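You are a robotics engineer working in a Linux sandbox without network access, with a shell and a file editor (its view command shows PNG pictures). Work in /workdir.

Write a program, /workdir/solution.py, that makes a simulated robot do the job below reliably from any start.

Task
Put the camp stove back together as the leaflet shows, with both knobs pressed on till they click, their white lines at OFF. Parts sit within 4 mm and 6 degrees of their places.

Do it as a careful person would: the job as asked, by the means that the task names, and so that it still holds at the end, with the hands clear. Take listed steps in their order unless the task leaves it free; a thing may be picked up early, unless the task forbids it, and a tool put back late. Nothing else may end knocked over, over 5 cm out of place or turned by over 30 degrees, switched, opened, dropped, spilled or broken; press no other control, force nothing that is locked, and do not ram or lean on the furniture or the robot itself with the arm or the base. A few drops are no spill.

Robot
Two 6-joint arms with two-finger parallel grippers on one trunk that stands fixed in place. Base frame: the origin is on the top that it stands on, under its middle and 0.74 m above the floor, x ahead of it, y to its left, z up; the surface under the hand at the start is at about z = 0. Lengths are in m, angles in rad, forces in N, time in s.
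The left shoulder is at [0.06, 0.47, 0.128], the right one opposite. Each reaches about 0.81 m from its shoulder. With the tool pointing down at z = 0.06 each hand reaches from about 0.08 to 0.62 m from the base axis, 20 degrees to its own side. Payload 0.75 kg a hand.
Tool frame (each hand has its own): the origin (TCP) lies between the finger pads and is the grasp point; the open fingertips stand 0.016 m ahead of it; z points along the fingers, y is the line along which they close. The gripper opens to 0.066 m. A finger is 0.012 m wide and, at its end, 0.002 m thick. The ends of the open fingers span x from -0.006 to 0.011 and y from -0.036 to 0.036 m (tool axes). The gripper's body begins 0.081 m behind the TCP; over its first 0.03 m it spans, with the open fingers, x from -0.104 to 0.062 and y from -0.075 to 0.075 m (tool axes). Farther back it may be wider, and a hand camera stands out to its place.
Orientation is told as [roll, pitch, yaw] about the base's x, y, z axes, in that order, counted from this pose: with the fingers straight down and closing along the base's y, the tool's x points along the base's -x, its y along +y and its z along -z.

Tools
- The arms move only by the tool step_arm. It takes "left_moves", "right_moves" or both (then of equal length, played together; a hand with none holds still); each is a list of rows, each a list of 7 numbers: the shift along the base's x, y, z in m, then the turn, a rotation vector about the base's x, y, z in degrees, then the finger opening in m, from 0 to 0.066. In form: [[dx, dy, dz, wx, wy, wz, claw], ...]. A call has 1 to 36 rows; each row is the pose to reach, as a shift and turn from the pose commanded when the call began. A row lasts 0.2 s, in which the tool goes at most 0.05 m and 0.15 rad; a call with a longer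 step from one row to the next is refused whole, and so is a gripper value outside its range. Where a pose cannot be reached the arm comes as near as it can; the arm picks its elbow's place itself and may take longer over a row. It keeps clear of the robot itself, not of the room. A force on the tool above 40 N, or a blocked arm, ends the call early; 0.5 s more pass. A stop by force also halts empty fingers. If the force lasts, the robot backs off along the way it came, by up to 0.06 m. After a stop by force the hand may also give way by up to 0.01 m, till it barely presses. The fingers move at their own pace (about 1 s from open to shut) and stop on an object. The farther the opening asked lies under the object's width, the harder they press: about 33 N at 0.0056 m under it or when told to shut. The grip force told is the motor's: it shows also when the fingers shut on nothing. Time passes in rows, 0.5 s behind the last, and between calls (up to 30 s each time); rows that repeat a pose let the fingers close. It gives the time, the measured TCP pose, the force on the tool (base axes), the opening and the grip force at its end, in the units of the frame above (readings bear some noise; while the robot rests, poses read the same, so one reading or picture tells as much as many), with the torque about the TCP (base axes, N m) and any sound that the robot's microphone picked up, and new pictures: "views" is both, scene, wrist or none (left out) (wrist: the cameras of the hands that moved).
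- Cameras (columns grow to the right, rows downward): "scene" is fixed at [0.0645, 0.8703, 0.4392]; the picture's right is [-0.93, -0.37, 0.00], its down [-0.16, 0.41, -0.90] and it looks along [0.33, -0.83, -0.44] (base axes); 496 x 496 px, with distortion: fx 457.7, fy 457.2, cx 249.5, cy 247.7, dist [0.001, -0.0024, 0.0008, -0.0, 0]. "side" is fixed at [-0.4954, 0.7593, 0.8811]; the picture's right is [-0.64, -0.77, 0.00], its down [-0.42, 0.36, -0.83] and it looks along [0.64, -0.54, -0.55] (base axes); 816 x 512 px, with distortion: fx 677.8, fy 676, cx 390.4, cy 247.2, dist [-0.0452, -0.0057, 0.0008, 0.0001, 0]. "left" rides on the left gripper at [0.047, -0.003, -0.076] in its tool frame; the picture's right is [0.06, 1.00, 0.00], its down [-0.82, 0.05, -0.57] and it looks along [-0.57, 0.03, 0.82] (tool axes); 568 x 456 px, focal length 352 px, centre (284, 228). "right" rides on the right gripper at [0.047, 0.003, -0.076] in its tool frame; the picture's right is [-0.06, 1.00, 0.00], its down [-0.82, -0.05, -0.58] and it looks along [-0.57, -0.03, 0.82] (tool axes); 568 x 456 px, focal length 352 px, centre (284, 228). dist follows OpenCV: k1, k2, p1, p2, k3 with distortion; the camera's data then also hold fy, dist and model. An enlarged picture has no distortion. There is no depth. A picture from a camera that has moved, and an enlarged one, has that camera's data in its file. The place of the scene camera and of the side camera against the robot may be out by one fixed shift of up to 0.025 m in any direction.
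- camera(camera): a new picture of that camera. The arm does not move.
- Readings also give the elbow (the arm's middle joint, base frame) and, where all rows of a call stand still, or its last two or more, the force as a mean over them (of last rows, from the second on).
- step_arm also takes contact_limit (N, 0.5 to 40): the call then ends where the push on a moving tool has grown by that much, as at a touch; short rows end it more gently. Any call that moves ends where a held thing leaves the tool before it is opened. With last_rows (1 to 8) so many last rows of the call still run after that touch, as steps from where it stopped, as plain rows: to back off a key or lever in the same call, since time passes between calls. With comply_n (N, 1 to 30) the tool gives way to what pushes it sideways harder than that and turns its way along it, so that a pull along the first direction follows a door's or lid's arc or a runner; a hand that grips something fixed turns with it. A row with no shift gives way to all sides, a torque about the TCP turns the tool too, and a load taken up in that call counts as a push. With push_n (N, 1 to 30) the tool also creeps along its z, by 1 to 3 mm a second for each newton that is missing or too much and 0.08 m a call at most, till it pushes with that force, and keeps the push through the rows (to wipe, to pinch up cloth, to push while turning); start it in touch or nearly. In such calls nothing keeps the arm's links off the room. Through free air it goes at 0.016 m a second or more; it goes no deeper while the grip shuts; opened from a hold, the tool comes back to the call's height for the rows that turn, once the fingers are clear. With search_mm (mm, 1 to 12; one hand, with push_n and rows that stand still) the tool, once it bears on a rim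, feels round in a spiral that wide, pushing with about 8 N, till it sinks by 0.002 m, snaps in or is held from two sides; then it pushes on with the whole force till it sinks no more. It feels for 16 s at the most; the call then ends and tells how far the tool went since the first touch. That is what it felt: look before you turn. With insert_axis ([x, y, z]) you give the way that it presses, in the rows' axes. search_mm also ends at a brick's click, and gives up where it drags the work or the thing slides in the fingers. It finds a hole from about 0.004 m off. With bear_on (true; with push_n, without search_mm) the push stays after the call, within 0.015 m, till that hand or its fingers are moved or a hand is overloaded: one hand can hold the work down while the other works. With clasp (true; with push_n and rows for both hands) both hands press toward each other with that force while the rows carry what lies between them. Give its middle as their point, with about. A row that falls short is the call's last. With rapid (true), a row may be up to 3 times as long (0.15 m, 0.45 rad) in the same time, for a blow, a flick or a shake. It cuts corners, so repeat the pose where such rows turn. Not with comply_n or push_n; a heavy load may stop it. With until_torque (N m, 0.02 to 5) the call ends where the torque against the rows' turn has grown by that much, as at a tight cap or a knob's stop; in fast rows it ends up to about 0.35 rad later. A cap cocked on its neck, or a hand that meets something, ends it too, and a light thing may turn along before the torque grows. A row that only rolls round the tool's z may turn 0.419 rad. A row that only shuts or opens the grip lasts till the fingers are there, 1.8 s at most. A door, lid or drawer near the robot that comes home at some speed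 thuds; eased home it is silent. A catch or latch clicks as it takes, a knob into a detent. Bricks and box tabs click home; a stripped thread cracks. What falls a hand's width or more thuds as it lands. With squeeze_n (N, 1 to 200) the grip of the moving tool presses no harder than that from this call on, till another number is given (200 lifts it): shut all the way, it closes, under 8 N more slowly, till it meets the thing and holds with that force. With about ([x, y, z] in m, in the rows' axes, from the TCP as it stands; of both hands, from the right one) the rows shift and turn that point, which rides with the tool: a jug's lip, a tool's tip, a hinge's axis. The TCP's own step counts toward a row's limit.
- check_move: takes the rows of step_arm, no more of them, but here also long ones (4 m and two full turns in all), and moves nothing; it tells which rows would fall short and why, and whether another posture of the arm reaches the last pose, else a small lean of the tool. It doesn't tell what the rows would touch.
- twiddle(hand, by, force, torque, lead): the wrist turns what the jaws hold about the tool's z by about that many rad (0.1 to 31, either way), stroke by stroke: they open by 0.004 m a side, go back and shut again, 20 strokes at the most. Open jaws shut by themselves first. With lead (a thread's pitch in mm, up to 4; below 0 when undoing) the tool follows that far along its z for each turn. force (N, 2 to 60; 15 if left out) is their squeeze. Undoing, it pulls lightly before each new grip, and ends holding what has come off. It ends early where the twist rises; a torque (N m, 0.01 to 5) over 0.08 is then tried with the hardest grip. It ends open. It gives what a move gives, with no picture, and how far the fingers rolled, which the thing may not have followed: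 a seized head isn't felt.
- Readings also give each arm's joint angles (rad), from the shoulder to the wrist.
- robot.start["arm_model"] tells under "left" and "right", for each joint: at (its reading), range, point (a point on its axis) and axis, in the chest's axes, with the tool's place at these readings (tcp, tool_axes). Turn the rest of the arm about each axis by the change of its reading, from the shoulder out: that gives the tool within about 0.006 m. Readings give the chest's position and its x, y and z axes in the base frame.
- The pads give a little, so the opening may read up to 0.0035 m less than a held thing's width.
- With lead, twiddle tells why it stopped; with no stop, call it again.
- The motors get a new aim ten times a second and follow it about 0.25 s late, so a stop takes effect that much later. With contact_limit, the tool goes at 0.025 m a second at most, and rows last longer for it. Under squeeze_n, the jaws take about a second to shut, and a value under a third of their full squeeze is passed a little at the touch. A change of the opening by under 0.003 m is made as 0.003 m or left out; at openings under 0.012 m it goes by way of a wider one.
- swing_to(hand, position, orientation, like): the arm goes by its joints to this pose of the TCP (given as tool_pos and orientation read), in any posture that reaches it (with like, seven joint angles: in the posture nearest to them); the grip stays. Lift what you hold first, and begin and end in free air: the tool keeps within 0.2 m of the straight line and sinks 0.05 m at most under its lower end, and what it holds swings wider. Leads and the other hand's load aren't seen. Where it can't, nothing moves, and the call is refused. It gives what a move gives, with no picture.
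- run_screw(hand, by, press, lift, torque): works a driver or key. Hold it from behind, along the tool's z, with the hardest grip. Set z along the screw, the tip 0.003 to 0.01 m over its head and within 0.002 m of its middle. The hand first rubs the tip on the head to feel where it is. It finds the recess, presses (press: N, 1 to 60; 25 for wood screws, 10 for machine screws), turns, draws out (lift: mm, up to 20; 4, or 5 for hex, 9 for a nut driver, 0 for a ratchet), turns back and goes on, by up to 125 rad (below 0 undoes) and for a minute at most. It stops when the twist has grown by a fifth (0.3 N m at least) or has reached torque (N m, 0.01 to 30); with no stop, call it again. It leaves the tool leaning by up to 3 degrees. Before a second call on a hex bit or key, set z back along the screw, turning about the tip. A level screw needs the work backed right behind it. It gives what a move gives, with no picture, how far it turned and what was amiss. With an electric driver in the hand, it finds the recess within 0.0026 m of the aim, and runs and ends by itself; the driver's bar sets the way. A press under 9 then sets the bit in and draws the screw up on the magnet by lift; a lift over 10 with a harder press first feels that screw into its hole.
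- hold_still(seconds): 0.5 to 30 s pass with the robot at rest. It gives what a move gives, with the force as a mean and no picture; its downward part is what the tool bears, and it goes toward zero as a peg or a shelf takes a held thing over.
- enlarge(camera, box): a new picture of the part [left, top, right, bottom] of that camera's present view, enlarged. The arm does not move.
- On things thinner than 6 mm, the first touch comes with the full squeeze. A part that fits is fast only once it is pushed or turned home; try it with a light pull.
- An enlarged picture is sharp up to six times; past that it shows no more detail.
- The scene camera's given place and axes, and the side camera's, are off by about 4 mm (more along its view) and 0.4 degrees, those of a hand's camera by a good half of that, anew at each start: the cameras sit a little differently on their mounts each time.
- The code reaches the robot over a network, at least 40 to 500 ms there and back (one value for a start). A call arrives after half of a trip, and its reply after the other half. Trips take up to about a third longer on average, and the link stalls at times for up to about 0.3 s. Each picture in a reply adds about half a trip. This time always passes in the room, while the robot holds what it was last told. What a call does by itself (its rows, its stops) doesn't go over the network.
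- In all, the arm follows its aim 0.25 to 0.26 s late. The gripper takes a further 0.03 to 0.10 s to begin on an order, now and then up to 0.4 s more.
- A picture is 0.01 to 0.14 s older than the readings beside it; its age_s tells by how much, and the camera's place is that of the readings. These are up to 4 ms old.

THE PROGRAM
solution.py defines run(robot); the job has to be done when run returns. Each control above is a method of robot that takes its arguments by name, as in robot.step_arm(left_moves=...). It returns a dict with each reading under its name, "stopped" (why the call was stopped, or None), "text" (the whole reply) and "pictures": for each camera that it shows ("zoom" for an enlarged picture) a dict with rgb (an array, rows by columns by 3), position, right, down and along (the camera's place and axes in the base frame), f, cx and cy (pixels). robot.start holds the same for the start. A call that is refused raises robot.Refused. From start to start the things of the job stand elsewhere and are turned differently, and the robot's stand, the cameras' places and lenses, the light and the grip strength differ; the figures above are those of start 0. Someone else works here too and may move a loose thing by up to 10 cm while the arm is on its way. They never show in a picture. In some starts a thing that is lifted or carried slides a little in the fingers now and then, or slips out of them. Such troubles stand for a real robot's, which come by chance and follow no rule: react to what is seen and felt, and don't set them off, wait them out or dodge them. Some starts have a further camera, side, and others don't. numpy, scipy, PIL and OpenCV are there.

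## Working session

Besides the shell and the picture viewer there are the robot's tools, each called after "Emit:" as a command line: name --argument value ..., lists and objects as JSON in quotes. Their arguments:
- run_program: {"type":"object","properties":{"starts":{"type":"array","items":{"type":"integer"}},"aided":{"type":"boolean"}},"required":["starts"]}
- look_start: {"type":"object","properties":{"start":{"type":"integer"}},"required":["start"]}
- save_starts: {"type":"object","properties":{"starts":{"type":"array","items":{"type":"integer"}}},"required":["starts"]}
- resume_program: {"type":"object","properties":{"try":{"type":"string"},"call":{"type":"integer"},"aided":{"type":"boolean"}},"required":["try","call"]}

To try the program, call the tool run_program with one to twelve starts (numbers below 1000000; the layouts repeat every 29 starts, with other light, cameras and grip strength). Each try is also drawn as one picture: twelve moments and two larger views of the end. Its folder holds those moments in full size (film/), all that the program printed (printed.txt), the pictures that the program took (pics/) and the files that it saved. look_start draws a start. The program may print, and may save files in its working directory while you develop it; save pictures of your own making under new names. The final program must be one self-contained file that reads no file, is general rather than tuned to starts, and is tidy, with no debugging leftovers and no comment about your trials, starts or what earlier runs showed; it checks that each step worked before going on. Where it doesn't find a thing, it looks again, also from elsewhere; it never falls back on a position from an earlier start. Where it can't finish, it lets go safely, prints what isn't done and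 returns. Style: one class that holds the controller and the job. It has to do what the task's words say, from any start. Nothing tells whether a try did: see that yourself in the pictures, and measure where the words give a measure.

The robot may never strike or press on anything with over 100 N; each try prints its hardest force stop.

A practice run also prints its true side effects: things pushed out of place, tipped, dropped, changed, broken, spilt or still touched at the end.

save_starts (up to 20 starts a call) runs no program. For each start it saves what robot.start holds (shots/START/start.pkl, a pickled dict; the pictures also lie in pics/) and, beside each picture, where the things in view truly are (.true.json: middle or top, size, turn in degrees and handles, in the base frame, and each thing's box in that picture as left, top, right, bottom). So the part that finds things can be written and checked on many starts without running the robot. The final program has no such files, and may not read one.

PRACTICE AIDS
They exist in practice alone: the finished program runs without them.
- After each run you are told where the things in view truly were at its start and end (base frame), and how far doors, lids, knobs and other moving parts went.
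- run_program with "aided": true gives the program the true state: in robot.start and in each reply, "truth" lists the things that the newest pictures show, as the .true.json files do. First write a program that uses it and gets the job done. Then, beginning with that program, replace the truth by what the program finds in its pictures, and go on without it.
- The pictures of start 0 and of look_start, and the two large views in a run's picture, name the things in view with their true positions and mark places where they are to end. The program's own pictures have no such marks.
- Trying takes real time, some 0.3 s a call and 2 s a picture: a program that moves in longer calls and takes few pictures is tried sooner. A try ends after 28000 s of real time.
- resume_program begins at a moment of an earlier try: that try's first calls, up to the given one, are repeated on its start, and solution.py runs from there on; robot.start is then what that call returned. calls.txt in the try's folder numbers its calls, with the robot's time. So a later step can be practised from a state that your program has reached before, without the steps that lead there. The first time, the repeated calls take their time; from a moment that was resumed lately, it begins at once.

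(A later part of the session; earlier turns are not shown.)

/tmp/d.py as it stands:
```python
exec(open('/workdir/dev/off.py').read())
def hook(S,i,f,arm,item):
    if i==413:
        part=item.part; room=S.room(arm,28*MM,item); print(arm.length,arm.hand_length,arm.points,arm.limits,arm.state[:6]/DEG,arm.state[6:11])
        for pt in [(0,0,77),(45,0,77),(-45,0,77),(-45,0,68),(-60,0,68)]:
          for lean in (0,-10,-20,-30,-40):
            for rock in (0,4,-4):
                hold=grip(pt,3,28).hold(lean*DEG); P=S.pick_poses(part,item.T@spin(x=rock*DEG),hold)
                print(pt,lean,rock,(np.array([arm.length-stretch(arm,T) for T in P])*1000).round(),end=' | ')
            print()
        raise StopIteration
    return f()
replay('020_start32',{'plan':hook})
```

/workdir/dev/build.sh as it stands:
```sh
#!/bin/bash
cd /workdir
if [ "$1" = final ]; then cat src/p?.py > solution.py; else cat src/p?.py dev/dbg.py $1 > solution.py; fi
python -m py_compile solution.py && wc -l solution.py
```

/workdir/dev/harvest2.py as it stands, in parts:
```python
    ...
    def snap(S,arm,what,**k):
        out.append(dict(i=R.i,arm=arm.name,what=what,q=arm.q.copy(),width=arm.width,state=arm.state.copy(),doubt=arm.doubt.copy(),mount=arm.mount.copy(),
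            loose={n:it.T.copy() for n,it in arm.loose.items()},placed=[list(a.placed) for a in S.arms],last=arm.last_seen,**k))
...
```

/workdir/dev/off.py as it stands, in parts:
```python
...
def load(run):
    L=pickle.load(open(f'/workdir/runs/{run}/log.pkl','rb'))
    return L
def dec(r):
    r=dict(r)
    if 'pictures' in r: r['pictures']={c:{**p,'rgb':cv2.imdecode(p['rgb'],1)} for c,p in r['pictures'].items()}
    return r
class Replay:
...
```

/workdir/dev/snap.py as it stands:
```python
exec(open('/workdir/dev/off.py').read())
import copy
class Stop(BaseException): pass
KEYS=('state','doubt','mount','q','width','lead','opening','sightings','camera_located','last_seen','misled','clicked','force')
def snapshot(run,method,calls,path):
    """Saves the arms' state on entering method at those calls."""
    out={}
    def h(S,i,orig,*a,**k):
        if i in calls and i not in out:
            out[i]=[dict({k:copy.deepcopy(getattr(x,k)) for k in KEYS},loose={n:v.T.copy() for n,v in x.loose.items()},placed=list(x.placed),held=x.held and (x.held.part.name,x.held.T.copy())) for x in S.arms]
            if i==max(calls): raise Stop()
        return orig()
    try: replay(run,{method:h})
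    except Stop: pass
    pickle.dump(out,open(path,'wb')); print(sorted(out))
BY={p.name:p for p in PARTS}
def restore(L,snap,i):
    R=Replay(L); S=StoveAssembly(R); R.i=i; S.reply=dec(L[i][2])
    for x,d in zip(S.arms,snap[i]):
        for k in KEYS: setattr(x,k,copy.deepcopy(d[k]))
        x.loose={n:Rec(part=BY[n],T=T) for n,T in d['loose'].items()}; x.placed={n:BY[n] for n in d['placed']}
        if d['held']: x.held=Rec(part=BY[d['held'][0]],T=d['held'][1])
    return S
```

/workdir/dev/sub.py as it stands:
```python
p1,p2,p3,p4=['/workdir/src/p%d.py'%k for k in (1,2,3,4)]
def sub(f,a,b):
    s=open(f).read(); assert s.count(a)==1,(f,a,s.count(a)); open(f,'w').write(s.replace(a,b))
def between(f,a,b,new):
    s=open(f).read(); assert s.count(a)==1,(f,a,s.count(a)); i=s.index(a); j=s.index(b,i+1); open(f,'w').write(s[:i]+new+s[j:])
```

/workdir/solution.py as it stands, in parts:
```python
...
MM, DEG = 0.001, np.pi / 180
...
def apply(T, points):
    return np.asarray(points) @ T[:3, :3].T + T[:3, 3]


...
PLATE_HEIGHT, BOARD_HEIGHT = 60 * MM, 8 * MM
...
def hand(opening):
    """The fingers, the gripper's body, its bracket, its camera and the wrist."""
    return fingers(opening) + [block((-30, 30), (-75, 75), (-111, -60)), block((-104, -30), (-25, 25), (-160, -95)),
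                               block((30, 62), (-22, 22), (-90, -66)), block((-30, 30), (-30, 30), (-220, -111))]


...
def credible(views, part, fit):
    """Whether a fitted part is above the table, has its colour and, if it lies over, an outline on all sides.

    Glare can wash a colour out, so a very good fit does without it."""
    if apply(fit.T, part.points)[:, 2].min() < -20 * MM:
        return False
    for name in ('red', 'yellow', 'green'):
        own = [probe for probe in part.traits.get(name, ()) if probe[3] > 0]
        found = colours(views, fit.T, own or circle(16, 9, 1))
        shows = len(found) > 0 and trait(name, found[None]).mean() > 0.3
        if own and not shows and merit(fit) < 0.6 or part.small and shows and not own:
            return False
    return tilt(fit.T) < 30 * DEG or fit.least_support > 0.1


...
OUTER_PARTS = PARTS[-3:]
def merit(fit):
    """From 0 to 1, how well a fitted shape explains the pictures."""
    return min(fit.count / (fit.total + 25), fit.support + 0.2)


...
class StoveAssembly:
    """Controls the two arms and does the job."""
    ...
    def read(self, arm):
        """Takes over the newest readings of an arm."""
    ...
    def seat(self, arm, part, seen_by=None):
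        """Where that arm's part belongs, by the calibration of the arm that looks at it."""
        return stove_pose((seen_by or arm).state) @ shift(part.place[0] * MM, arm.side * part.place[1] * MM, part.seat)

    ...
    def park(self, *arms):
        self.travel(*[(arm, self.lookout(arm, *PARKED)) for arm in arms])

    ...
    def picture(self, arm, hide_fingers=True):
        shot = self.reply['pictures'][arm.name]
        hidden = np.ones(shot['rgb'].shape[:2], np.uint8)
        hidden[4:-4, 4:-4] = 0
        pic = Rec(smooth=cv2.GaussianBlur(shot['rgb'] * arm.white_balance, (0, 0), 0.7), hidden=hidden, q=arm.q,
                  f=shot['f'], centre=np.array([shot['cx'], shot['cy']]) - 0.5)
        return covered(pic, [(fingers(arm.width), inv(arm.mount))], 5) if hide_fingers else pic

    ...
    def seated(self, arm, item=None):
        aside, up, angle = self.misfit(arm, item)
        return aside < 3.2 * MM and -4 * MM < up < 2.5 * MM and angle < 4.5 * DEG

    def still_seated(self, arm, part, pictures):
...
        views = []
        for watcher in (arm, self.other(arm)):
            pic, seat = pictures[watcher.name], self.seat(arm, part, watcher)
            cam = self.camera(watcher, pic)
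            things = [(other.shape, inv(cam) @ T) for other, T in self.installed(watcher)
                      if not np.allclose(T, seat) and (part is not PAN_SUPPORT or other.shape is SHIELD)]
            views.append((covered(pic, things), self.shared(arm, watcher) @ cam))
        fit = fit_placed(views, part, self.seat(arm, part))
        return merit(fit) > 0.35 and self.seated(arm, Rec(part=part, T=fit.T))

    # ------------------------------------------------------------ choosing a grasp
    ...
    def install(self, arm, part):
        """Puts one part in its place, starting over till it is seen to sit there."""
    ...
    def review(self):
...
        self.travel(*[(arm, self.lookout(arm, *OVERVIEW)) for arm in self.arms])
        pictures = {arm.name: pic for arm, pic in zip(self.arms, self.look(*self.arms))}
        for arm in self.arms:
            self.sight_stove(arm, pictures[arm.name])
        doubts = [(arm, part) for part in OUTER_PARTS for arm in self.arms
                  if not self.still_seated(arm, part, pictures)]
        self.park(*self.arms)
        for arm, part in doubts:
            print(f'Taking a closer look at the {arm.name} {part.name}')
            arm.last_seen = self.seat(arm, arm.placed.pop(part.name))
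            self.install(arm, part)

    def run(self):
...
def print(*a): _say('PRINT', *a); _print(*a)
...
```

```bash
cd /workdir; cat > /tmp/e.py <<'EOF'
exec(open('/workdir/dev/sub.py').read())
sub(p3, '''    """Whether a fitted part is above the table, has its colour and, if it lies over, an outline on all sides.
''', '''    """Whether a fitted part is at a likely height, has its colour and, if it lies over, an outline on all sides.
''')
sub(p3, """    if apply(fit.T, part.points)[:, 2].min() < -20 * MM:
        return False
""", """    lowest = apply(fit.T, part.points)[:, 2].min()
    if lowest < -20 * MM or lowest > PLATE_HEIGHT + 30 * MM and not part.small:
        return False
""")
sub(p4, '''    def still_seated(self, arm, part, pictures):
        """Whether an installed part is seen in its seat in a picture from each hand."""
''', '''    def sight_installed(self, arm, part, pictures):
        """An installed part as a picture from each hand shows it, or None if it isn't seen near its seat."""
''')
sub(p4, """        return merit(fit) > 0.35 and self.seated(arm, Rec(part=part, T=fit.T))
""", """        return Rec(part=part, T=fit.T) if merit(fit) > 0.35 else None
""")
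sub(p4, """        doubts = [(arm, part) for part in OUTER_PARTS for arm in self.arms
                  if not self.still_seated(arm, part, pictures)]
        self.park(*self.arms)
        for arm, part in doubts:
            print(f'Taking a closer look at the {arm.name} {part.name}')
            arm.last_seen = self.seat(arm, arm.placed.pop(part.name))
            self.install(arm, part)
""", """        seen = [(arm, part, self.sight_installed(arm, part, pictures)) for part in OUTER_PARTS for arm in self.arms]
        self.park(*self.arms)
        for arm, part, item in seen:
            if item and self.seated(arm, item):
                continue
            print(f'Setback with the {arm.name} {part.name}: it seems to have left its seat')
            arm.last_seen = self.seat(arm, arm.placed.pop(part.name))
            if item:
                arm.loose[part.name] = item
            self.install(arm, part)
""")
sub(p4, '"""Looks over the finished stove, and sees again to any outer part that seems to have left its seat."""',
        '"""Looks over the finished stove, and puts in again any outer part that has left its seat."""')
EOF
python /tmp/e.py; dev/build.sh final; awk 'length>120{print FILENAME": "FNR": "length}' solution.py; python -m pyflakes solution.py 2>&1 | head; sed -n 1,30p dev/off.py | cut -c1-200
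python - <<'EOF'
import re,ast
s=open('/workdir/solution.py').read()
t=ast.parse(s)
names=set()
for n in ast.walk(t):
    if isinstance(n,(ast.FunctionDef,ast.ClassDef)): names.add(n.name)
for n in t.body:
    if isinstance(n,ast.Assign):
        for x in ast.walk(n):
            if isinstance(x,ast.Name) and isinstance(x.ctx,ast.Store): names.add(x.id)
    if isinstance(n,(ast.Import,ast.ImportFrom)):
        for a in n.names: names.add(a.asname or a.name)
print([n for n in names if len(re.findall(r'\b'+n+r'\b',s))<2])
print([l for l in s.split('\n') if '#' in l])
EOF
```

```text
1611 solution.py
python3.13: No module named pyflakes
import sys,pickle,time,glob,json,os
sys.path.insert(0,'/workdir/dev')
from mont import mont
from truth import truth
src=''.join(open(f).read() for f in sorted(glob.glob('/workdir/src/p*.py')))
exec(compile(src,'solution_all','exec'),globals())
open('/tmp/solution_all.py','w').write(src)
import linecache; linecache.cache['solution_all']=(len(src),None,src.splitlines(True),'solution_all')
np.set_printoptions(suppress=True,linewidth=220,precision=2)
def draw(pic,fit,im=None,gamma=.8):
    if im is None: im=(255*(np.clip(pic.smooth,0,255)/255)**gamma).astype(np.uint8)
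    for p,w,e in fit.edges:
        if p.smooth is not pic.smooth: continue
        for (u,v),wt,er in zip(project(p,apply(w@fit.T,e.P)).round().astype(int),e.weight,e.error):
            if 0<=u<im.shape[1] and 0<=v<im.shape[0]: im[v,u]=(0,255,0) if wt>.3 and abs(er)<1 else (255,0,255)
    return im
KIND={'steel drip ring':'drip ring','grey burner base':'burner base','brass flame ring':'flame ring','black burner disc':'burner disc','black pan support':'pan support','red gas knob':'knob','green wi
def survey_data(s):
    L=pickle.load(open(f'/workdir/runs/008_start{s}/log.pkl','rb'))
    S=StoveAssembly(Rec(start=L[0][1])); tr=truth(s%29); st=[t for t in tr if 'camp stove' in t['name']][0]
    out=[]
    for arm in S.arms:
        S.reply=L[0][1]; S.locate_camera(arm); pics=[]
        for tag,r in L:
            S.reply=r; S.read(arm); pics.append(S.picture(arm))
        ok=S.find_stove(arm,pics[1]); oks=[S.sight_stove(arm,pics[k]) for k in(0,2,5)]
        W=stove_pose(arm.state)@shift(-st['centre'][0]-.002,-st['centre'][1],-.06)
        parts={KIND[t['name']]:Rec(c=apply(W,t['centre']),t=t) for t in tr if t['name'] in KIND and (t['centre'][1]-st['centre'][1])*arm.side>0}
        out.append((S,arm,pics,parts,[ok]+oks))
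    return out
['__init__']
['# ---------------------------------------------------------------- poses', '# ---------------------------------------------------------------- solids', '# ---------------------------------------------------------------- fitting shapes to pictures', '# ---------------------------------------------------------------- the stove, its parts and the hand (sizes in mm)', 'REST = (-94, 46)  # a free spot on the plate', 'PAD = np.array([3, 0, 13]) * MM  # where the fingertips bear on what they hold', "# What stands round the work, in the stove's frame: the walls, the stove's body and the leaflet.", '# ---------------------------------------------------------------- kinematics', 'WAIST_LIMIT = 1.37  # beyond this the arm meets the trunk', "WRIST_LIMIT = 0.2  # the wrist doesn't pass through the straight", '# What is estimated for each arm: 6 joint offsets, sag of shoulder and elbow, tilt and height of the stand,', "# turn and shift of the hand, and the stove's x, y and heading.", '# ---------------------------------------------------------------- searching pictures for the parts', '# The parts of each burner, in the order in which the leaflet has them put on.', '# ---------------------------------------------------------------- the controller and the job', 'PLAY = np.array([3.5, 20, 9.5, 5.5, 5.7, 5.5]) / 1000  # how far each joint trails its command while it moves, rad', 'DROOP = 0.045  # how much lower the tool hangs for each metre of reach', "OVER_ALL = 0.102  # the tool's height at which the fingers pass over any part that lies on the table", 'BLOCKED = 20  # the push at which the hand has surely met something, N', "# Ways in which a part may have moved between the pads: its swing (degrees), then its shift along the tool's x and z.", '# Ways in which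 the stove may have been pushed.', "# Lookouts: bearing (degrees outward), reach and height about an arm's foot, then the tool's lean and twist.", "    # ------------------------------------------------------------ the arms' state", '    # ------------------------------------------------------------ moving', '    # ------------------------------------------------------------ keeping clear', '    # ------------------------------------------------------------ seeing the stove', '    # ------------------------------------------------------------ seeing the parts', '    # ------------------------------------------------------------ choosing a grasp', '    # ------------------------------------------------------------ the steps']
```

```bash
cd /workdir; cat > dev/t/review2.py <<'EOF'
exec(open('/workdir/dev/snap.py').read())
for run in sys.argv[1:]:
    L=load(run); S=StoveAssembly(Replay(L))
    f=sorted(glob.glob(f'/workdir/runs/{run}/review*.pkl'))[4]
    i=int(f.split('review')[-1][:-4]); S.reply=dec(L[i][2])
    for a,d in zip(S.arms,pickle.load(open(f,'rb'))):
        vars(a).update(d); a.placed=dict(BY)
    S.travel=lambda *a:None; S.park=lambda *a:None; S.look=lambda *arms:[S.picture(a) for a in arms]
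    S.install=lambda arm,part:print('  install',arm.name,part.name,list(arm.loose),arm.last_seen[:3,3])
    print(run); S.review()
    if run==sys.argv[-1]:
        S.seated=lambda *a:False; S.review()
EOF
time python dev/t/review2.py 036_start2014 036_start2021 036_start2024 036_start2026; rm -rf src_v038; cp -r src src_v038; cmp solution.py <(cat src/p?.py) && echo same
```

```text
036_start2014
036_start2021
036_start2024
036_start2026
Setback with the left pan support: it seems to have left its seat
  install left pan support ['pan support'] [0.4  0.11 0.06]
Setback with the right pan support: it seems to have left its seat
  install right pan support ['pan support'] [ 0.41 -0.09  0.06]
Setback with the left knob: it seems to have left its seat
  install left knob ['pan support', 'knob'] [0.28 0.11 0.06]
Setback with the right knob: it seems to have left its seat
  install right knob ['pan support', 'knob'] [ 0.28 -0.09  0.06]
Setback with the left wind shield: it seems to have left its seat
  install left wind shield ['pan support', 'knob', 'wind shield'] [0.39 0.2  0.06]
Setback with the right wind shield: it seems to have left its seat
  install right wind shield ['pan support', 'knob', 'wind shield'] [ 0.4  -0.18  0.06]
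same
real	0m5.058s
user	0m4.979s
sys	0m0.177s
```

Emit:
run_program --starts '[3000,3001,3002,3003,3004,3005,3006,3007,3008,3009,3010,3011]'

```text
start 3000: the program ran to its end; ended at 595 s after 478 calls; force stops 0; side effects: none; picture: runs/038_start3000/film.png
truly, at the start (base frame, m): steel drip ring middle [0.258, 0.283, 0.017], turned -156.0 degrees; grey burner base middle [0.231, 0.427, 0.017], turned 116.0 degrees; brass flame ring middle [0.35, 0.427, 0.019], turned -86.0 degrees; black burner disc middle [0.43, 0.433, 0.018], turned -86.0 degrees; black pan support middle [0.494, 0.307, 0.042], turned -86.0 degrees; green wind shield middle [0.603, 0.355, 0.056], turned 4.0 degrees; steel drip ring middle [0.314, -0.359, 0.017], turned -90.0 degrees; grey burner base middle [0.226, -0.482, 0.016], turned -178.0 degrees; brass flame ring middle [0.349, -0.494, 0.019], turned -90.0 degrees; black burner disc middle [0.432, -0.54, 0.012], turned 132.0 degrees; black pan support middle [0.484, -0.364, 0.042], turned -90.0 degrees; green wind shield middle [0.596, -0.404, 0.056], turned 0.0 degrees; red gas knob middle [0.531, 0.429, 0.021], turned 143.0 degrees; red gas knob middle [0.551, -0.493, 0.021], turned 165.0 degrees; green camp stove middle [0.374, -0.039, 0.048], turned -90.0 degrees; left stove parts board middle [0.431, 0.343, 0.017], turned -86.0 degrees
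truly, at the end (base frame, m): steel drip ring middle [0.401, 0.059, 0.069], turned -168.0 degrees; grey burner base middle [0.401, 0.059, 0.08], turned 169.0 degrees; brass flame ring middle [0.402, 0.06, 0.092], turned -118.0 degrees; black burner disc middle [0.402, 0.06, 0.102], turned -85.0 degrees; black pan support middle [0.401, 0.06, 0.094], turned 180.0 degrees; green wind shield middle [0.394, 0.154, 0.108], turned 90.0 degrees; steel drip ring middle [0.401, -0.137, 0.069], turned -78.0 degrees; grey burner base middle [0.402, -0.138, 0.08], turned -171.0 degrees; brass flame ring middle [0.402, -0.138, 0.092], turned -31.0 degrees; black burner disc middle [0.402, -0.138, 0.102], turned 96.0 degrees; black pan support middle [0.402, -0.136, 0.094], turned -90.0 degrees; green wind shield middle [0.393, -0.233, 0.108], turned -90.0 degrees; red gas knob middle [0.279, 0.059, 0.073], turned -90.0 degrees; red gas knob middle [0.279, -0.137, 0.073], turned -89.0 degrees; left stove parts board middle [0.435, 0.343, 0.017], turned -86.0 degrees; right stove parts board middle [0.428, -0.404, 0.017], turned -90.0 degrees
Setback with the left knob: it is not where it was
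The stove is assembled.

start 3001: the program ran to its end; ended at 595 s after 500 calls; force stops 1, the hardest at 45 N; side effects: none; picture: runs/038_start3001/film.png
truly, at the start (base frame, m): steel drip ring middle [0.267, 0.339, 0.017], turned -111.0 degrees; grey burner base middle [0.255, 0.467, 0.018], turned -86.0 degrees; brass flame ring middle [0.335, 0.473, 0.019], turned -86.0 degrees; black burner disc middle [0.415, 0.478, 0.018], turned -86.0 degrees; black pan support middle [0.479, 0.353, 0.042], turned -86.0 degrees; green wind shield middle [0.588, 0.4, 0.056], turned 4.0 degrees; steel drip ring middle [0.32, -0.314, 0.017], turned -90.0 degrees; grey burner base middle [0.215, -0.264, 0.01], turned -174.0 degrees; brass flame ring middle [0.354, -0.449, 0.019], turned -90.0 degrees; black burner disc middle [0.467, -0.472, 0.016], turned -94.0 degrees; black pan support middle [0.49, -0.319, 0.042], turned -90.0 degrees; green wind shield middle [0.602, -0.359, 0.056], turned 0.0 degrees; red gas knob middle [0.483, 0.469, 0.021], turned -29.0 degrees; red gas knob middle [0.543, -0.462, 0.021], turned 121.0 degrees; green camp stove middle [0.374, 0.011, 0.048], turned -90.0 degrees; left stove parts board middle [0.416, 0.388, 0.017], turned -86.0 degrees
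truly, at the end (base frame, m): steel drip ring middle [0.402, 0.11, 0.069], turned -145.0 degrees; grey burner base middle [0.402, 0.109, 0.08], turned -121.0 degrees; brass flame ring middle [0.402, 0.11, 0.092], turned -133.0 degrees; black burner disc middle [0.401, 0.11, 0.102], turned -74.0 degrees; black pan support middle [0.401, 0.109, 0.094], turned -90.0 degrees; green wind shield middle [0.395, 0.205, 0.108], turned 90.0 degrees; steel drip ring middle [0.403, -0.087, 0.069], turned -77.0 degrees; grey burner base middle [0.402, -0.086, 0.08], turned -178.0 degrees; brass flame ring middle [0.401, -0.087, 0.092], turned -46.0 degrees; black burner disc middle [0.401, -0.087, 0.102], turned -106.0 degrees; black pan support middle [0.401, -0.087, 0.094], turned 0.0 degrees; green wind shield middle [0.395, -0.182, 0.108], turned -90.0 degrees; red gas knob middle [0.279, 0.109, 0.073], turned -90.0 degrees; red gas knob middle [0.279, -0.087, 0.073], turned -91.0 degrees; right stove parts board middle [0.427, -0.357, 0.017], turned -90.0 degrees; left stove parts board middle [0.416, 0.388, 0.017], turned -86.0 degrees
The stove is assembled.

start 3002: the program ran to its end; ended at 744 s after 483 calls; force stops 0; side effects: none; picture: runs/038_start3002/film.png
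truly, at the start (base frame, m): steel drip ring middle [0.261, 0.244, 0.017], turned -16.0 degrees; grey burner base middle [0.213, 0.367, 0.014], turned -164.0 degrees; brass flame ring middle [0.345, 0.365, 0.019], turned -91.0 degrees; black burner disc middle [0.425, 0.364, 0.018], turned -91.0 degrees; black pan support middle [0.478, 0.233, 0.042], turned -91.0 degrees; green wind shield middle [0.59, 0.271, 0.056], turned -1.0 degrees; steel drip ring middle [0.335, -0.405, 0.017], turned -93.0 degrees; grey burner base middle [0.255, -0.517, 0.018], turned 127.0 degrees; brass flame ring middle [0.363, -0.542, 0.019], turned -93.0 degrees; black burner disc middle [0.437, -0.592, 0.012], turned 19.0 degrees; black pan support middle [0.504, -0.42, 0.042], turned -93.0 degrees; green wind shield middle [0.614, -0.465, 0.056], turned -3.0 degrees; red gas knob middle [0.554, 0.366, 0.021], turned 17.0 degrees; red gas knob middle [0.558, -0.594, 0.019], turned -167.0 degrees; green camp stove middle [0.374, -0.089, 0.048], turned -90.0 degrees; left stove parts board middle [0.418, 0.274, 0.017], turned -91.0 degrees
truly, at the end (base frame, m): steel drip ring middle [0.401, 0.01, 0.069], turned -46.0 degrees; grey burner base middle [0.402, 0.01, 0.08], turned -58.0 degrees; brass flame ring middle [0.402, 0.01, 0.092], turned -134.0 degrees; black burner disc middle [0.401, 0.01, 0.102], turned -79.0 degrees; black pan support middle [0.402, 0.01, 0.094], turned -180.0 degrees; green wind shield middle [0.394, 0.105, 0.108], turned 90.0 degrees; steel drip ring middle [0.401, -0.187, 0.069], turned -67.0 degrees; grey burner base middle [0.402, -0.188, 0.08], turned -179.0 degrees; brass flame ring middle [0.402, -0.188, 0.092], turned -30.0 degrees;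 black burner disc middle [0.402, -0.188, 0.102], turned 5.0 degrees; black pan support middle [0.402, -0.186, 0.094], turned -90.0 degrees; green wind shield middle [0.394, -0.285, 0.108], turned -90.0 degrees; red gas knob middle [0.279, 0.009, 0.073], turned -90.0 degrees; red gas knob middle [0.279, -0.187, 0.073], turned -90.0 degrees; left stove parts board middle [0.418, 0.274, 0.017], turned -91.0 degrees; right stove parts board middle [0.444, -0.456, 0.017], turned -93.0 degrees
Setback with the right drip ring: it is not where it was
The stove is assembled.

start 3003: the program ran to its end; ended at 664 s after 491 calls; force stops 0; side effects: none; picture: runs/038_start3003/film.png
truly, at the start (base frame, m): steel drip ring middle [0.311, 0.285, 0.017], turned 164.0 degrees; grey burner base middle [0.251, 0.433, 0.018], turned 154.0 degrees; brass flame ring middle [0.336, 0.42, 0.019], turned -74.0 degrees; black burner disc middle [0.429, 0.426, 0.018], turned -85.0 degrees; black pan support middle [0.495, 0.302, 0.042], turned -85.0 degrees; green wind shield middle [0.603, 0.351, 0.056], turned 5.0 degrees; steel drip ring middle [0.327, -0.358, 0.017], turned -93.0 degrees; grey burner base middle [0.275, -0.49, 0.018], turned -93.0 degrees; brass flame ring middle [0.354, -0.494, 0.019], turned -93.0 degrees; black burner disc middle [0.429, -0.545, 0.012], turned 75.0 degrees; black pan support middle [0.497, -0.373, 0.042], turned -93.0 degrees; green wind shield middle [0.606, -0.419, 0.056], turned -3.0 degrees; red gas knob middle [0.509, 0.433, 0.021], turned -85.0 degrees; red gas knob middle [0.534, -0.537, 0.021], turned -171.0 degrees; green camp stove middle [0.374, -0.039, 0.048], turned -90.0 degrees; left stove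 parts board middle [0.432, 0.337, 0.017], turned -85.0 degrees
truly, at the end (base frame, m): steel drip ring middle [0.403, 0.058, 0.069], turned 146.0 degrees; grey burner base middle [0.402, 0.059, 0.08], turned 115.0 degrees; brass flame ring middle [0.402, 0.059, 0.092], turned -103.0 degrees; black burner disc middle [0.403, 0.058, 0.102], turned -56.0 degrees; black pan support middle [0.403, 0.058, 0.094], turned 180.0 degrees; green wind shield middle [0.393, 0.157, 0.108], turned 90.0 degrees; steel drip ring middle [0.402, -0.138, 0.069], turned -73.0 degrees; grey burner base middle [0.402, -0.137, 0.08], turned -47.0 degrees; brass flame ring middle [0.402, -0.138, 0.092], turned -48.0 degrees; black burner disc middle [0.402, -0.138, 0.102], turned 0.0 degrees; black pan support middle [0.402, -0.138, 0.094], turned -90.0 degrees; green wind shield middle [0.393, -0.233, 0.108], turned -90.0 degrees; red gas knob middle [0.279, 0.059, 0.073], turned -91.0 degrees; red gas knob middle [0.279, -0.137, 0.073], turned -90.0 degrees; left stove parts board middle [0.432, 0.337, 0.017], turned -85.0 degrees; right stove parts board middle [0.434, -0.409, 0.017], turned -93.0 degrees
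The stove is assembled.

start 3004: the program ran to its end; ended at 585 s after 495 calls; force stops 0; side effects: none; picture: runs/038_start3004/film.png
truly, at the start (base frame, m): steel drip ring middle [0.271, 0.282, 0.017], turned -90.0 degrees; grey burner base middle [0.145, 0.345, 0.01], turned -130.0 degrees; brass flame ring middle [0.263, 0.396, 0.017], turned 77.0 degrees; black burner disc middle [0.387, 0.416, 0.018], turned -90.0 degrees; black pan support middle [0.441, 0.286, 0.042], turned -90.0 degrees; green wind shield middle [0.553, 0.325, 0.056], turned 0.0 degrees; steel drip ring middle [0.264, -0.366, 0.017], turned -88.0 degrees; grey burner base middle [0.238, -0.47, 0.018], turned 97.0 degrees; brass flame ring middle [0.304, -0.499, 0.019], turned -88.0 degrees; black burner disc middle [0.44, -0.518, 0.016], turned 34.0 degrees; black pan support middle [0.434, -0.364, 0.042], turned -88.0 degrees; green wind shield middle [0.547, -0.4, 0.056], turned 2.0 degrees; red gas knob middle [0.453, 0.397, 0.021], turned -17.0 degrees; red gas knob middle [0.541, -0.533, 0.018], turned -134.0 degrees; green camp stove middle [0.324, -0.039, 0.048], turned -90.0 degrees; stove leaflet middle [0.583, -0.04, 0.133], turned -88.0 degrees
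truly, at the end (base frame, m): steel drip ring middle [0.352, 0.059, 0.069], turned -102.0 degrees; grey burner base middle [0.352, 0.059, 0.08], turned -174.0 degrees; brass flame ring middle [0.351, 0.061, 0.092], turned 35.0 degrees; black burner disc middle [0.351, 0.061, 0.102], turned -64.0 degrees; black pan support middle [0.351, 0.06, 0.094], turned -90.0 degrees; green wind shield middle [0.344, 0.154, 0.108], turned 90.0 degrees; steel drip ring middle [0.351, -0.137, 0.069], turned -87.0 degrees; grey burner base middle [0.353, -0.137, 0.08], turned 149.0 degrees; brass flame ring middle [0.352, -0.137, 0.092], turned -42.0 degrees; black burner disc middle [0.353, -0.138, 0.102], turned 124.0 degrees; black pan support middle [0.352, -0.137, 0.094], turned 0.0 degrees; green wind shield middle [0.343, -0.234, 0.108], turned -90.0 degrees; red gas knob middle [0.229, 0.059, 0.073], turned -90.0 degrees; red gas knob middle [0.229, -0.137, 0.073], turned -90.0 degrees; left stove parts board middle [0.381, 0.326, 0.017], turned -90.0 degrees; right stove parts board middle [0.375, -0.406, 0.017], turned -88.0 degrees
Setback with the right drip ring: it is not where it was
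Setback with the left wind shield: it seems to have left its seat
The stove is assembled.

start 3005: the program ran to its end; ended at 711 s after 454 calls; force stops 0; side effects: none; picture: runs/038_start3005/film.png
truly, at the start (base frame, m): steel drip ring middle [0.314, 0.271, 0.017], turned -87.0 degrees; grey burner base middle [0.155, 0.33, 0.01], turned -144.0 degrees; brass flame ring middle [0.302, 0.392, 0.017], turned -57.0 degrees; black burner disc middle [0.42, 0.412, 0.018], turned -87.0 degrees; black pan support middle [0.483, 0.286, 0.042], turned -87.0 degrees; green wind shield middle [0.592, 0.332, 0.056], turned 3.0 degrees; steel drip ring middle [0.341, -0.367, 0.017], turned -95.0 degrees; grey burner base middle [0.14, -0.311, 0.01], turned -71.0 degrees; brass flame ring middle [0.294, -0.54, 0.015], turned -22.0 degrees; black burner disc middle [0.445, -0.511, 0.018], turned -95.0 degrees; black pan support middle [0.51, -0.386, 0.042], turned -95.0 degrees; green wind shield middle [0.619, -0.435, 0.056], turned -5.0 degrees; red gas knob middle [0.5, 0.417, 0.021], turned -87.0 degrees; red gas knob middle [0.552, -0.531, 0.021], turned 105.0 degrees; green camp stove middle [0.374, -0.039, 0.048], turned -90.0 degrees; left stove parts board middle [0.421, 0.322, 0.017], turned -87.0 degrees
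truly, at the end (base frame, m): steel drip ring middle [0.401, 0.059, 0.069], turned -88.0 degrees; grey burner base middle [0.401, 0.059, 0.08], turned -138.0 degrees; brass flame ring middle [0.402, 0.06, 0.092], turned -87.0 degrees; black burner disc middle [0.402, 0.06, 0.102], turned -78.0 degrees; black pan support middle [0.403, 0.059, 0.094], turned -180.0 degrees; green wind shield middle [0.394, 0.155, 0.108], turned 90.0 degrees; steel drip ring middle [0.401, -0.137, 0.069], turned -81.0 degrees; grey burner base middle [0.402, -0.137, 0.08], turned -83.0 degrees; brass flame ring middle [0.401, -0.137, 0.092], turned 7.0 degrees; black burner disc middle [0.4, -0.137, 0.102], turned -116.0 degrees; black pan support middle [0.401, -0.138, 0.094], turned -90.0 degrees; green wind shield middle [0.393, -0.233, 0.108], turned -90.0 degrees; red gas knob middle [0.279, 0.059, 0.073], turned -90.0 degrees; red gas knob middle [0.279, -0.137, 0.073], turned -89.0 degrees; left stove parts board middle [0.423, 0.322, 0.017], turned -87.0 degrees; right stove parts board middle [0.451, -0.421, 0.017], turned -95.0 degrees
Setback with the left drip ring: it is not where it was
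The stove is assembled.

start 3006: the program ran to its end; ended at 694 s after 510 calls; force stops 0; side effects: none; picture: runs/038_start3006/film.png
truly, at the start (base frame, m): steel drip ring middle [0.239, 0.266, 0.017], turned -98.0 degrees; grey burner base middle [0.266, 0.382, 0.018], turned -122.0 degrees; brass flame ring middle [0.349, 0.416, 0.019], turned -90.0 degrees; black burner disc middle [0.429, 0.416, 0.018], turned -90.0 degrees; black pan support middle [0.445, 0.267, 0.042], turned 9.0 degrees; green wind shield middle [0.596, 0.326, 0.056], turned 0.0 degrees; steel drip ring middle [0.316, -0.355, 0.017], turned -90.0 degrees; grey burner base middle [0.271, -0.49, 0.018], turned -90.0 degrees; brass flame ring middle [0.351, -0.49, 0.019], turned -90.0 degrees; black burner disc middle [0.431, -0.49, 0.018], turned -90.0 degrees; black pan support middle [0.486, -0.36, 0.042], turned -90.0 degrees; green wind shield middle [0.598, -0.4, 0.056], turned 0.0 degrees; red gas knob middle [0.527, 0.431, 0.021], turned -12.0 degrees; red gas knob middle [0.533, -0.515, 0.021], turned -52.0 degrees; left stove parts board middle [0.424, 0.326, 0.017], turned -90.0 degrees; green camp stove middle [0.374, -0.039, 0.048], turned -90.0 degrees
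truly, at the end (base frame, m): steel drip ring middle [0.403, 0.059, 0.069], turned -102.0 degrees; grey burner base middle [0.402, 0.059, 0.08], turned -142.0 degrees; brass flame ring middle [0.402, 0.058, 0.092], turned -113.0 degrees; black burner disc middle [0.402, 0.057, 0.102], turned -79.0 degrees; black pan support middle [0.402, 0.059, 0.094], turned -90.0 degrees; green wind shield middle [0.395, 0.155, 0.108], turned 90.0 degrees; steel drip ring middle [0.402, -0.138, 0.069], turned -72.0 degrees; grey burner base middle [0.402, -0.136, 0.08], turned -46.0 degrees; brass flame ring middle [0.403, -0.136, 0.092], turned -44.0 degrees; black burner disc middle [0.402, -0.137, 0.102], turned -108.0 degrees; black pan support middle [0.403, -0.138, 0.094], turned -90.0 degrees; green wind shield middle [0.395, -0.232, 0.108], turned -90.0 degrees; red gas knob middle [0.279, 0.059, 0.073], turned -90.0 degrees; red gas knob middle [0.279, -0.137, 0.073], turned -90.0 degrees; left stove parts board middle [0.434, 0.326, 0.017], turned -89.0 degrees; right stove parts board middle [0.426, -0.4, 0.017], turned -90.0 degrees
Setback with the left wind shield: it slipped out of the fingers
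The stove is assembled.

start 3007: the program ran to its end; ended at 541 s after 427 calls; force stops 0; side effects: none; picture: runs/038_start3007/film.png
truly, at the start (base frame, m): steel drip ring middle [0.202, 0.315, 0.017], turned 106.0 degrees; grey burner base middle [0.215, 0.491, 0.018], turned 13.0 degrees; brass flame ring middle [0.299, 0.466, 0.019], turned -90.0 degrees; black burner disc middle [0.379, 0.466, 0.018], turned -90.0 degrees; black pan support middle [0.434, 0.336, 0.042], turned -90.0 degrees; green wind shield middle [0.546, 0.376, 0.056], turned 0.0 degrees; steel drip ring middle [0.282, -0.299, 0.017], turned -94.0 degrees; grey burner base middle [0.091, -0.196, 0.01], turned 179.0 degrees; brass flame ring middle [0.253, -0.445, 0.017], turned 55.0 degrees; black burner disc middle [0.388, -0.442, 0.018], turned -94.0 degrees; black pan support middle [0.451, -0.316, 0.042], turned -94.0 degrees; green wind shield middle [0.56, -0.363, 0.056], turned -4.0 degrees; red gas knob middle [0.459, 0.466, 0.021], turned -90.0 degrees; red gas knob middle [0.46, -0.476, 0.021], turned 16.0 degrees; green camp stove middle [0.324, 0.011, 0.048], turned -90.0 degrees; left stove parts board middle [0.374, 0.376, 0.017], turned -90.0 degrees
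truly, at the end (base frame, m): steel drip ring middle [0.352, 0.11, 0.069], turned 90.0 degrees; grey burner base middle [0.352, 0.11, 0.08], turned -43.0 degrees; brass flame ring middle [0.351, 0.11, 0.092], turned -139.0 degrees; black burner disc middle [0.351, 0.11, 0.102], turned -68.0 degrees; black pan support middle [0.351, 0.109, 0.094], turned -180.0 degrees; green wind shield middle [0.345, 0.205, 0.108], turned 90.0 degrees; steel drip ring middle [0.351, -0.087, 0.069], turned -84.0 degrees; grey burner base middle [0.351, -0.087, 0.08], turned -152.0 degrees; brass flame ring middle [0.352, -0.088, 0.092], turned 98.0 degrees; black burner disc middle [0.352, -0.088, 0.102], turned -101.0 degrees; black pan support middle [0.352, -0.086, 0.094], turned 0.0 degrees; green wind shield middle [0.344, -0.183, 0.108], turned -90.0 degrees; red gas knob middle [0.229, 0.109, 0.073], turned -90.0 degrees; red gas knob middle [0.229, -0.087, 0.073], turned -89.0 degrees; left stove parts board middle [0.366, 0.376, 0.017], turned -90.0 degrees; right stove parts board middle [0.393, -0.352, 0.017], turned -94.0 degrees
The stove is assembled.

start 3008: the program ran to its end; ended at 1112 s after 815 calls; force stops 0; side effects: none; picture: runs/038_start3008/film.png
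truly, at the start (base frame, m): steel drip ring middle [0.294, 0.306, 0.017], turned 142.0 degrees; grey burner base middle [0.163, 0.362, 0.01], turned 64.0 degrees; brass flame ring middle [0.361, 0.427, 0.019], turned -92.0 degrees; black burner disc middle [0.441, 0.424, 0.018], turned -92.0 degrees; black pan support middle [0.491, 0.292, 0.042], turned -92.0 degrees; green wind shield middle [0.604, 0.327, 0.056], turned -2.0 degrees; steel drip ring middle [0.33, -0.358, 0.017], turned -96.0 degrees; grey burner base middle [0.115, -0.298, 0.01], turned -44.0 degrees; brass flame ring middle [0.35, -0.496, 0.019], turned -96.0 degrees; black burner disc middle [0.429, -0.505, 0.018], turned -96.0 degrees; black pan support middle [0.498, -0.382, 0.042], turned -96.0 degrees; green wind shield middle [0.605, -0.435, 0.056], turned -6.0 degrees; red gas knob middle [0.542, 0.401, 0.021], turned 47.0 degrees; red gas knob middle [0.501, -0.487, 0.021], turned 157.0 degrees; green camp stove middle [0.374, -0.039, 0.048], turned -90.0 degrees; left stove parts board middle [0.432, 0.334, 0.017], turned -92.0 degrees
truly, at the end (base frame, m): steel drip ring middle [0.401, 0.06, 0.069], turned 157.0 degrees; grey burner base middle [0.402, 0.06, 0.08], turned -24.0 degrees; brass flame ring middle [0.402, 0.06, 0.092], turned -122.0 degrees; black burner disc middle [0.402, 0.059, 0.102], turned -65.0 degrees; black pan support middle [0.401, 0.059, 0.094], turned 180.0 degrees; green wind shield middle [0.395, 0.155, 0.108], turned 90.0 degrees; steel drip ring middle [0.403, -0.137, 0.069], turned -76.0 degrees; grey burner base middle [0.402, -0.136, 0.08], turned -61.0 degrees; brass flame ring middle [0.401, -0.136, 0.092], turned -53.0 degrees; black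 burner disc middle [0.4, -0.136, 0.102], turned -115.0 degrees; black pan support middle [0.402, -0.138, 0.094], turned -90.0 degrees; green wind shield middle [0.394, -0.232, 0.108], turned -90.0 degrees; red gas knob middle [0.279, 0.059, 0.073], turned -90.0 degrees; red gas knob middle [0.279, -0.137, 0.073], turned -90.0 degrees; left stove parts board middle [0.435, 0.334, 0.017], turned -92.0 degrees; right stove parts board middle [0.437, -0.415, 0.017], turned -96.0 degrees
The stove is assembled.

start 3009: the program ran to its end; ended at 652 s after 464 calls; force stops 0; side effects: none; picture: runs/038_start3009/film.png
truly, at the start (base frame, m): steel drip ring middle [0.325, 0.282, 0.017], turned -88.0 degrees; grey burner base middle [0.176, 0.38, 0.01], turned -161.0 degrees; brass flame ring middle [0.356, 0.417, 0.019], turned -88.0 degrees; black burner disc middle [0.436, 0.42, 0.018], turned -88.0 degrees; black pan support middle [0.494, 0.292, 0.042], turned -88.0 degrees; green wind shield middle [0.605, 0.335, 0.056], turned 2.0 degrees; steel drip ring middle [0.318, -0.367, 0.017], turned -86.0 degrees; grey burner base middle [0.17, -0.326, 0.01], turned 176.0 degrees; brass flame ring middle [0.363, -0.5, 0.019], turned -86.0 degrees; black burner disc middle [0.443, -0.494, 0.018], turned -86.0 degrees; black pan support middle [0.488, -0.36, 0.042], turned -86.0 degrees; green wind shield middle [0.603, -0.392, 0.056], turned 4.0 degrees; red gas knob middle [0.516, 0.422, 0.021], turned -88.0 degrees; red gas knob middle [0.538, -0.528, 0.019], turned -1.0 degrees; green camp stove middle [0.374, -0.039, 0.048], turned -90.0 degrees; left stove parts board middle [0.433, 0.33, 0.017], turned -88.0 degrees
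truly, at the end (base frame, m): steel drip ring middle [0.401, 0.059, 0.069], turned -103.0 degrees; grey burner base middle [0.402, 0.059, 0.08], turned -146.0 degrees; brass flame ring middle [0.401, 0.059, 0.092], turned -118.0 degrees; black burner disc middle [0.402, 0.059, 0.102], turned -66.0 degrees; black pan support middle [0.401, 0.06, 0.094], turned 180.0 degrees; green wind shield middle [0.393, 0.153, 0.108], turned 90.0 degrees; steel drip ring middle [0.401, -0.137, 0.069], turned -71.0 degrees; grey burner base middle [0.401, -0.137, 0.08], turned 165.0 degrees; brass flame ring middle [0.401, -0.137, 0.092], turned -30.0 degrees; black burner disc middle [0.4, -0.137, 0.102], turned 28.0 degrees; black pan support middle [0.401, -0.137, 0.094], turned -90.0 degrees; green wind shield middle [0.393, -0.234, 0.108], turned -90.0 degrees; red gas knob middle [0.279, 0.059, 0.073], turned -91.0 degrees; red gas knob middle [0.279, -0.137, 0.073], turned -89.0 degrees; left stove parts board middle [0.433, 0.33, 0.017], turned -88.0 degrees; right stove parts board middle [0.433, -0.405, 0.017], turned -86.0 degrees
Setback with the left burner base: it is not where it was
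The stove is assembled.

start 3010: the program ran to its end; ended at 630 s after 475 calls; force stops 0; side effects: none; picture: runs/038_start3010/film.png
truly, at the start (base frame, m): steel drip ring middle [0.251, 0.288, 0.017], turned -159.0 degrees; grey burner base middle [0.205, 0.428, 0.01], turned 172.0 degrees; brass flame ring middle [0.365, 0.433, 0.019], turned -91.0 degrees; black burner disc middle [0.445, 0.431, 0.018], turned -91.0 degrees; black pan support middle [0.482, 0.28, 0.042], turned -92.0 degrees; green wind shield middle [0.611, 0.339, 0.056], turned -1.0 degrees; steel drip ring middle [0.327, -0.359, 0.017], turned -92.0 degrees; grey burner base middle [0.131, -0.291, 0.01], turned -50.0 degrees; brass flame ring middle [0.356, -0.495, 0.019], turned -92.0 degrees; black burner disc middle [0.436, -0.498, 0.018], turned -92.0 degrees; black pan support middle [0.497, -0.371, 0.042], turned -92.0 degrees; green wind shield middle [0.607, -0.415, 0.056], turned -2.0 degrees; red gas knob middle [0.525, 0.43, 0.021], turned -91.0 degrees; red gas knob middle [0.512, -0.487, 0.021], turned -169.0 degrees; green camp stove middle [0.374, -0.039, 0.048], turned -90.0 degrees; left stove parts board middle [0.439, 0.342, 0.017], turned -91.0 degrees
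truly, at the end (base frame, m): steel drip ring middle [0.403, 0.059, 0.069], turned -168.0 degrees; grey burner base middle [0.401, 0.059, 0.08], turned -145.0 degrees; brass flame ring middle [0.401, 0.059, 0.092], turned -133.0 degrees; black burner disc middle [0.4, 0.059, 0.102], turned -76.0 degrees; black pan support middle [0.402, 0.058, 0.094], turned 180.0 degrees; green wind shield middle [0.393, 0.155, 0.108], turned 90.0 degrees; steel drip ring middle [0.402, -0.136, 0.069], turned -81.0 degrees; grey burner base middle [0.402, -0.137, 0.08], turned -68.0 degrees; brass flame ring middle [0.401, -0.137, 0.092], turned -36.0 degrees; black burner disc middle [0.401, -0.137, 0.102], turned -110.0 degrees; black pan support middle [0.401, -0.138, 0.094], turned -90.0 degrees; green wind shield middle [0.394, -0.233, 0.108], turned -90.0 degrees; red gas knob middle [0.279, 0.059, 0.073], turned -90.0 degrees; red gas knob middle [0.279, -0.137, 0.073], turned -89.0 degrees; left stove parts board middle [0.44, 0.341, 0.017], turned -91.0 degrees; right stove parts board middle [0.435, -0.408, 0.017], turned -92.0 degrees
The stove is assembled.

start 3011: the program ran to its end; ended at 551 s after 457 calls; force stops 0; side effects: none; picture: runs/038_start3011/film.png
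truly, at the start (base frame, m): steel drip ring middle [0.34, 0.291, 0.017], turned -85.0 degrees; grey burner base middle [0.171, 0.321, 0.01], turned -136.0 degrees; brass flame ring middle [0.364, 0.428, 0.019], turned -85.0 degrees; black burner disc middle [0.444, 0.434, 0.018], turned -85.0 degrees; black pan support middle [0.509, 0.309, 0.042], turned -85.0 degrees; green wind shield middle [0.618, 0.358, 0.056], turned 5.0 degrees; steel drip ring middle [0.348, -0.368, 0.017], turned -99.0 degrees; grey burner base middle [0.284, -0.495, 0.018], turned -99.0 degrees; brass flame ring middle [0.363, -0.507, 0.019], turned -99.0 degrees; black burner disc middle [0.442, -0.519, 0.018], turned -99.0 degrees; black pan support middle [0.515, -0.398, 0.042], turned -99.0 degrees; green wind shield middle [0.62, -0.454, 0.056], turned -9.0 degrees; red gas knob middle [0.52, 0.43, 0.021], turned 165.0 degrees; red gas knob middle [0.514, -0.509, 0.021], turned -88.0 degrees; green camp stove middle [0.374, -0.039, 0.048], turned -90.0 degrees; left stove parts board middle [0.446, 0.344, 0.017], turned -85.0 degrees
truly, at the end (base frame, m): steel drip ring middle [0.401, 0.059, 0.069], turned -119.0 degrees; grey burner base middle [0.403, 0.059, 0.08], turned -120.0 degrees; brass flame ring middle [0.402, 0.059, 0.092], turned -128.0 degrees; black burner disc middle [0.402, 0.059, 0.102], turned -64.0 degrees; black pan support middle [0.401, 0.06, 0.094], turned 180.0 degrees; green wind shield middle [0.395, 0.155, 0.108], turned 90.0 degrees; steel drip ring middle [0.401, -0.136, 0.069], turned -86.0 degrees; grey burner base middle [0.402, -0.136, 0.08], turned -53.0 degrees; brass flame ring middle [0.402, -0.137, 0.092], turned -51.0 degrees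; black burner disc middle [0.402, -0.137, 0.102], turned -108.0 degrees; black pan support middle [0.401, -0.137, 0.094], turned -90.0 degrees; green wind shield middle [0.393, -0.233, 0.108], turned -90.0 degrees; red gas knob middle [0.279, 0.059, 0.073], turned -89.0 degrees; red gas knob middle [0.279, -0.137, 0.073], turned -90.0 degrees; left stove parts board middle [0.448, 0.345, 0.017], turned -85.0 degrees; right stove parts board middle [0.45, -0.429, 0.017], turned -99.0 degrees
The stove is assembled.
```

```bash
cd /workdir; cp solution.py solution_v038.py; ls runs/038_start3008 runs/038_start3008/film; head -5 runs/038_start3008/calls.txt | cut -c1-250; for s in 3001 3004 3006 3008; do echo == $s; grep -n -i "push_n\|stop\|snap\|click\|thud" runs/038_start$s/calls.txt | cut -c1-60,200-420 | head -20; ls runs/038_start$s/pics | grep -c png; done
```

```text
runs/038_start3008:
calls.txt
film
film.png
pics
printed.txt
solution.py

runs/038_start3008/film:
00_0s.png
01_41s.png
02_86s.png
03_125s.png
04_196s.png
05_269s.png
06_411s.png
07_563s.png
08_695s.png
09_812s.png
10_1000s.png
11_1112s.png
1 1.8 s step_arm
2 2.8 s step_arm
3 6.3 s step_arm
4 7.3 s step_arm
5 10.1 s step_arm
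== 3001
129
== 3004
124
== 3006
122
== 3008
181
```

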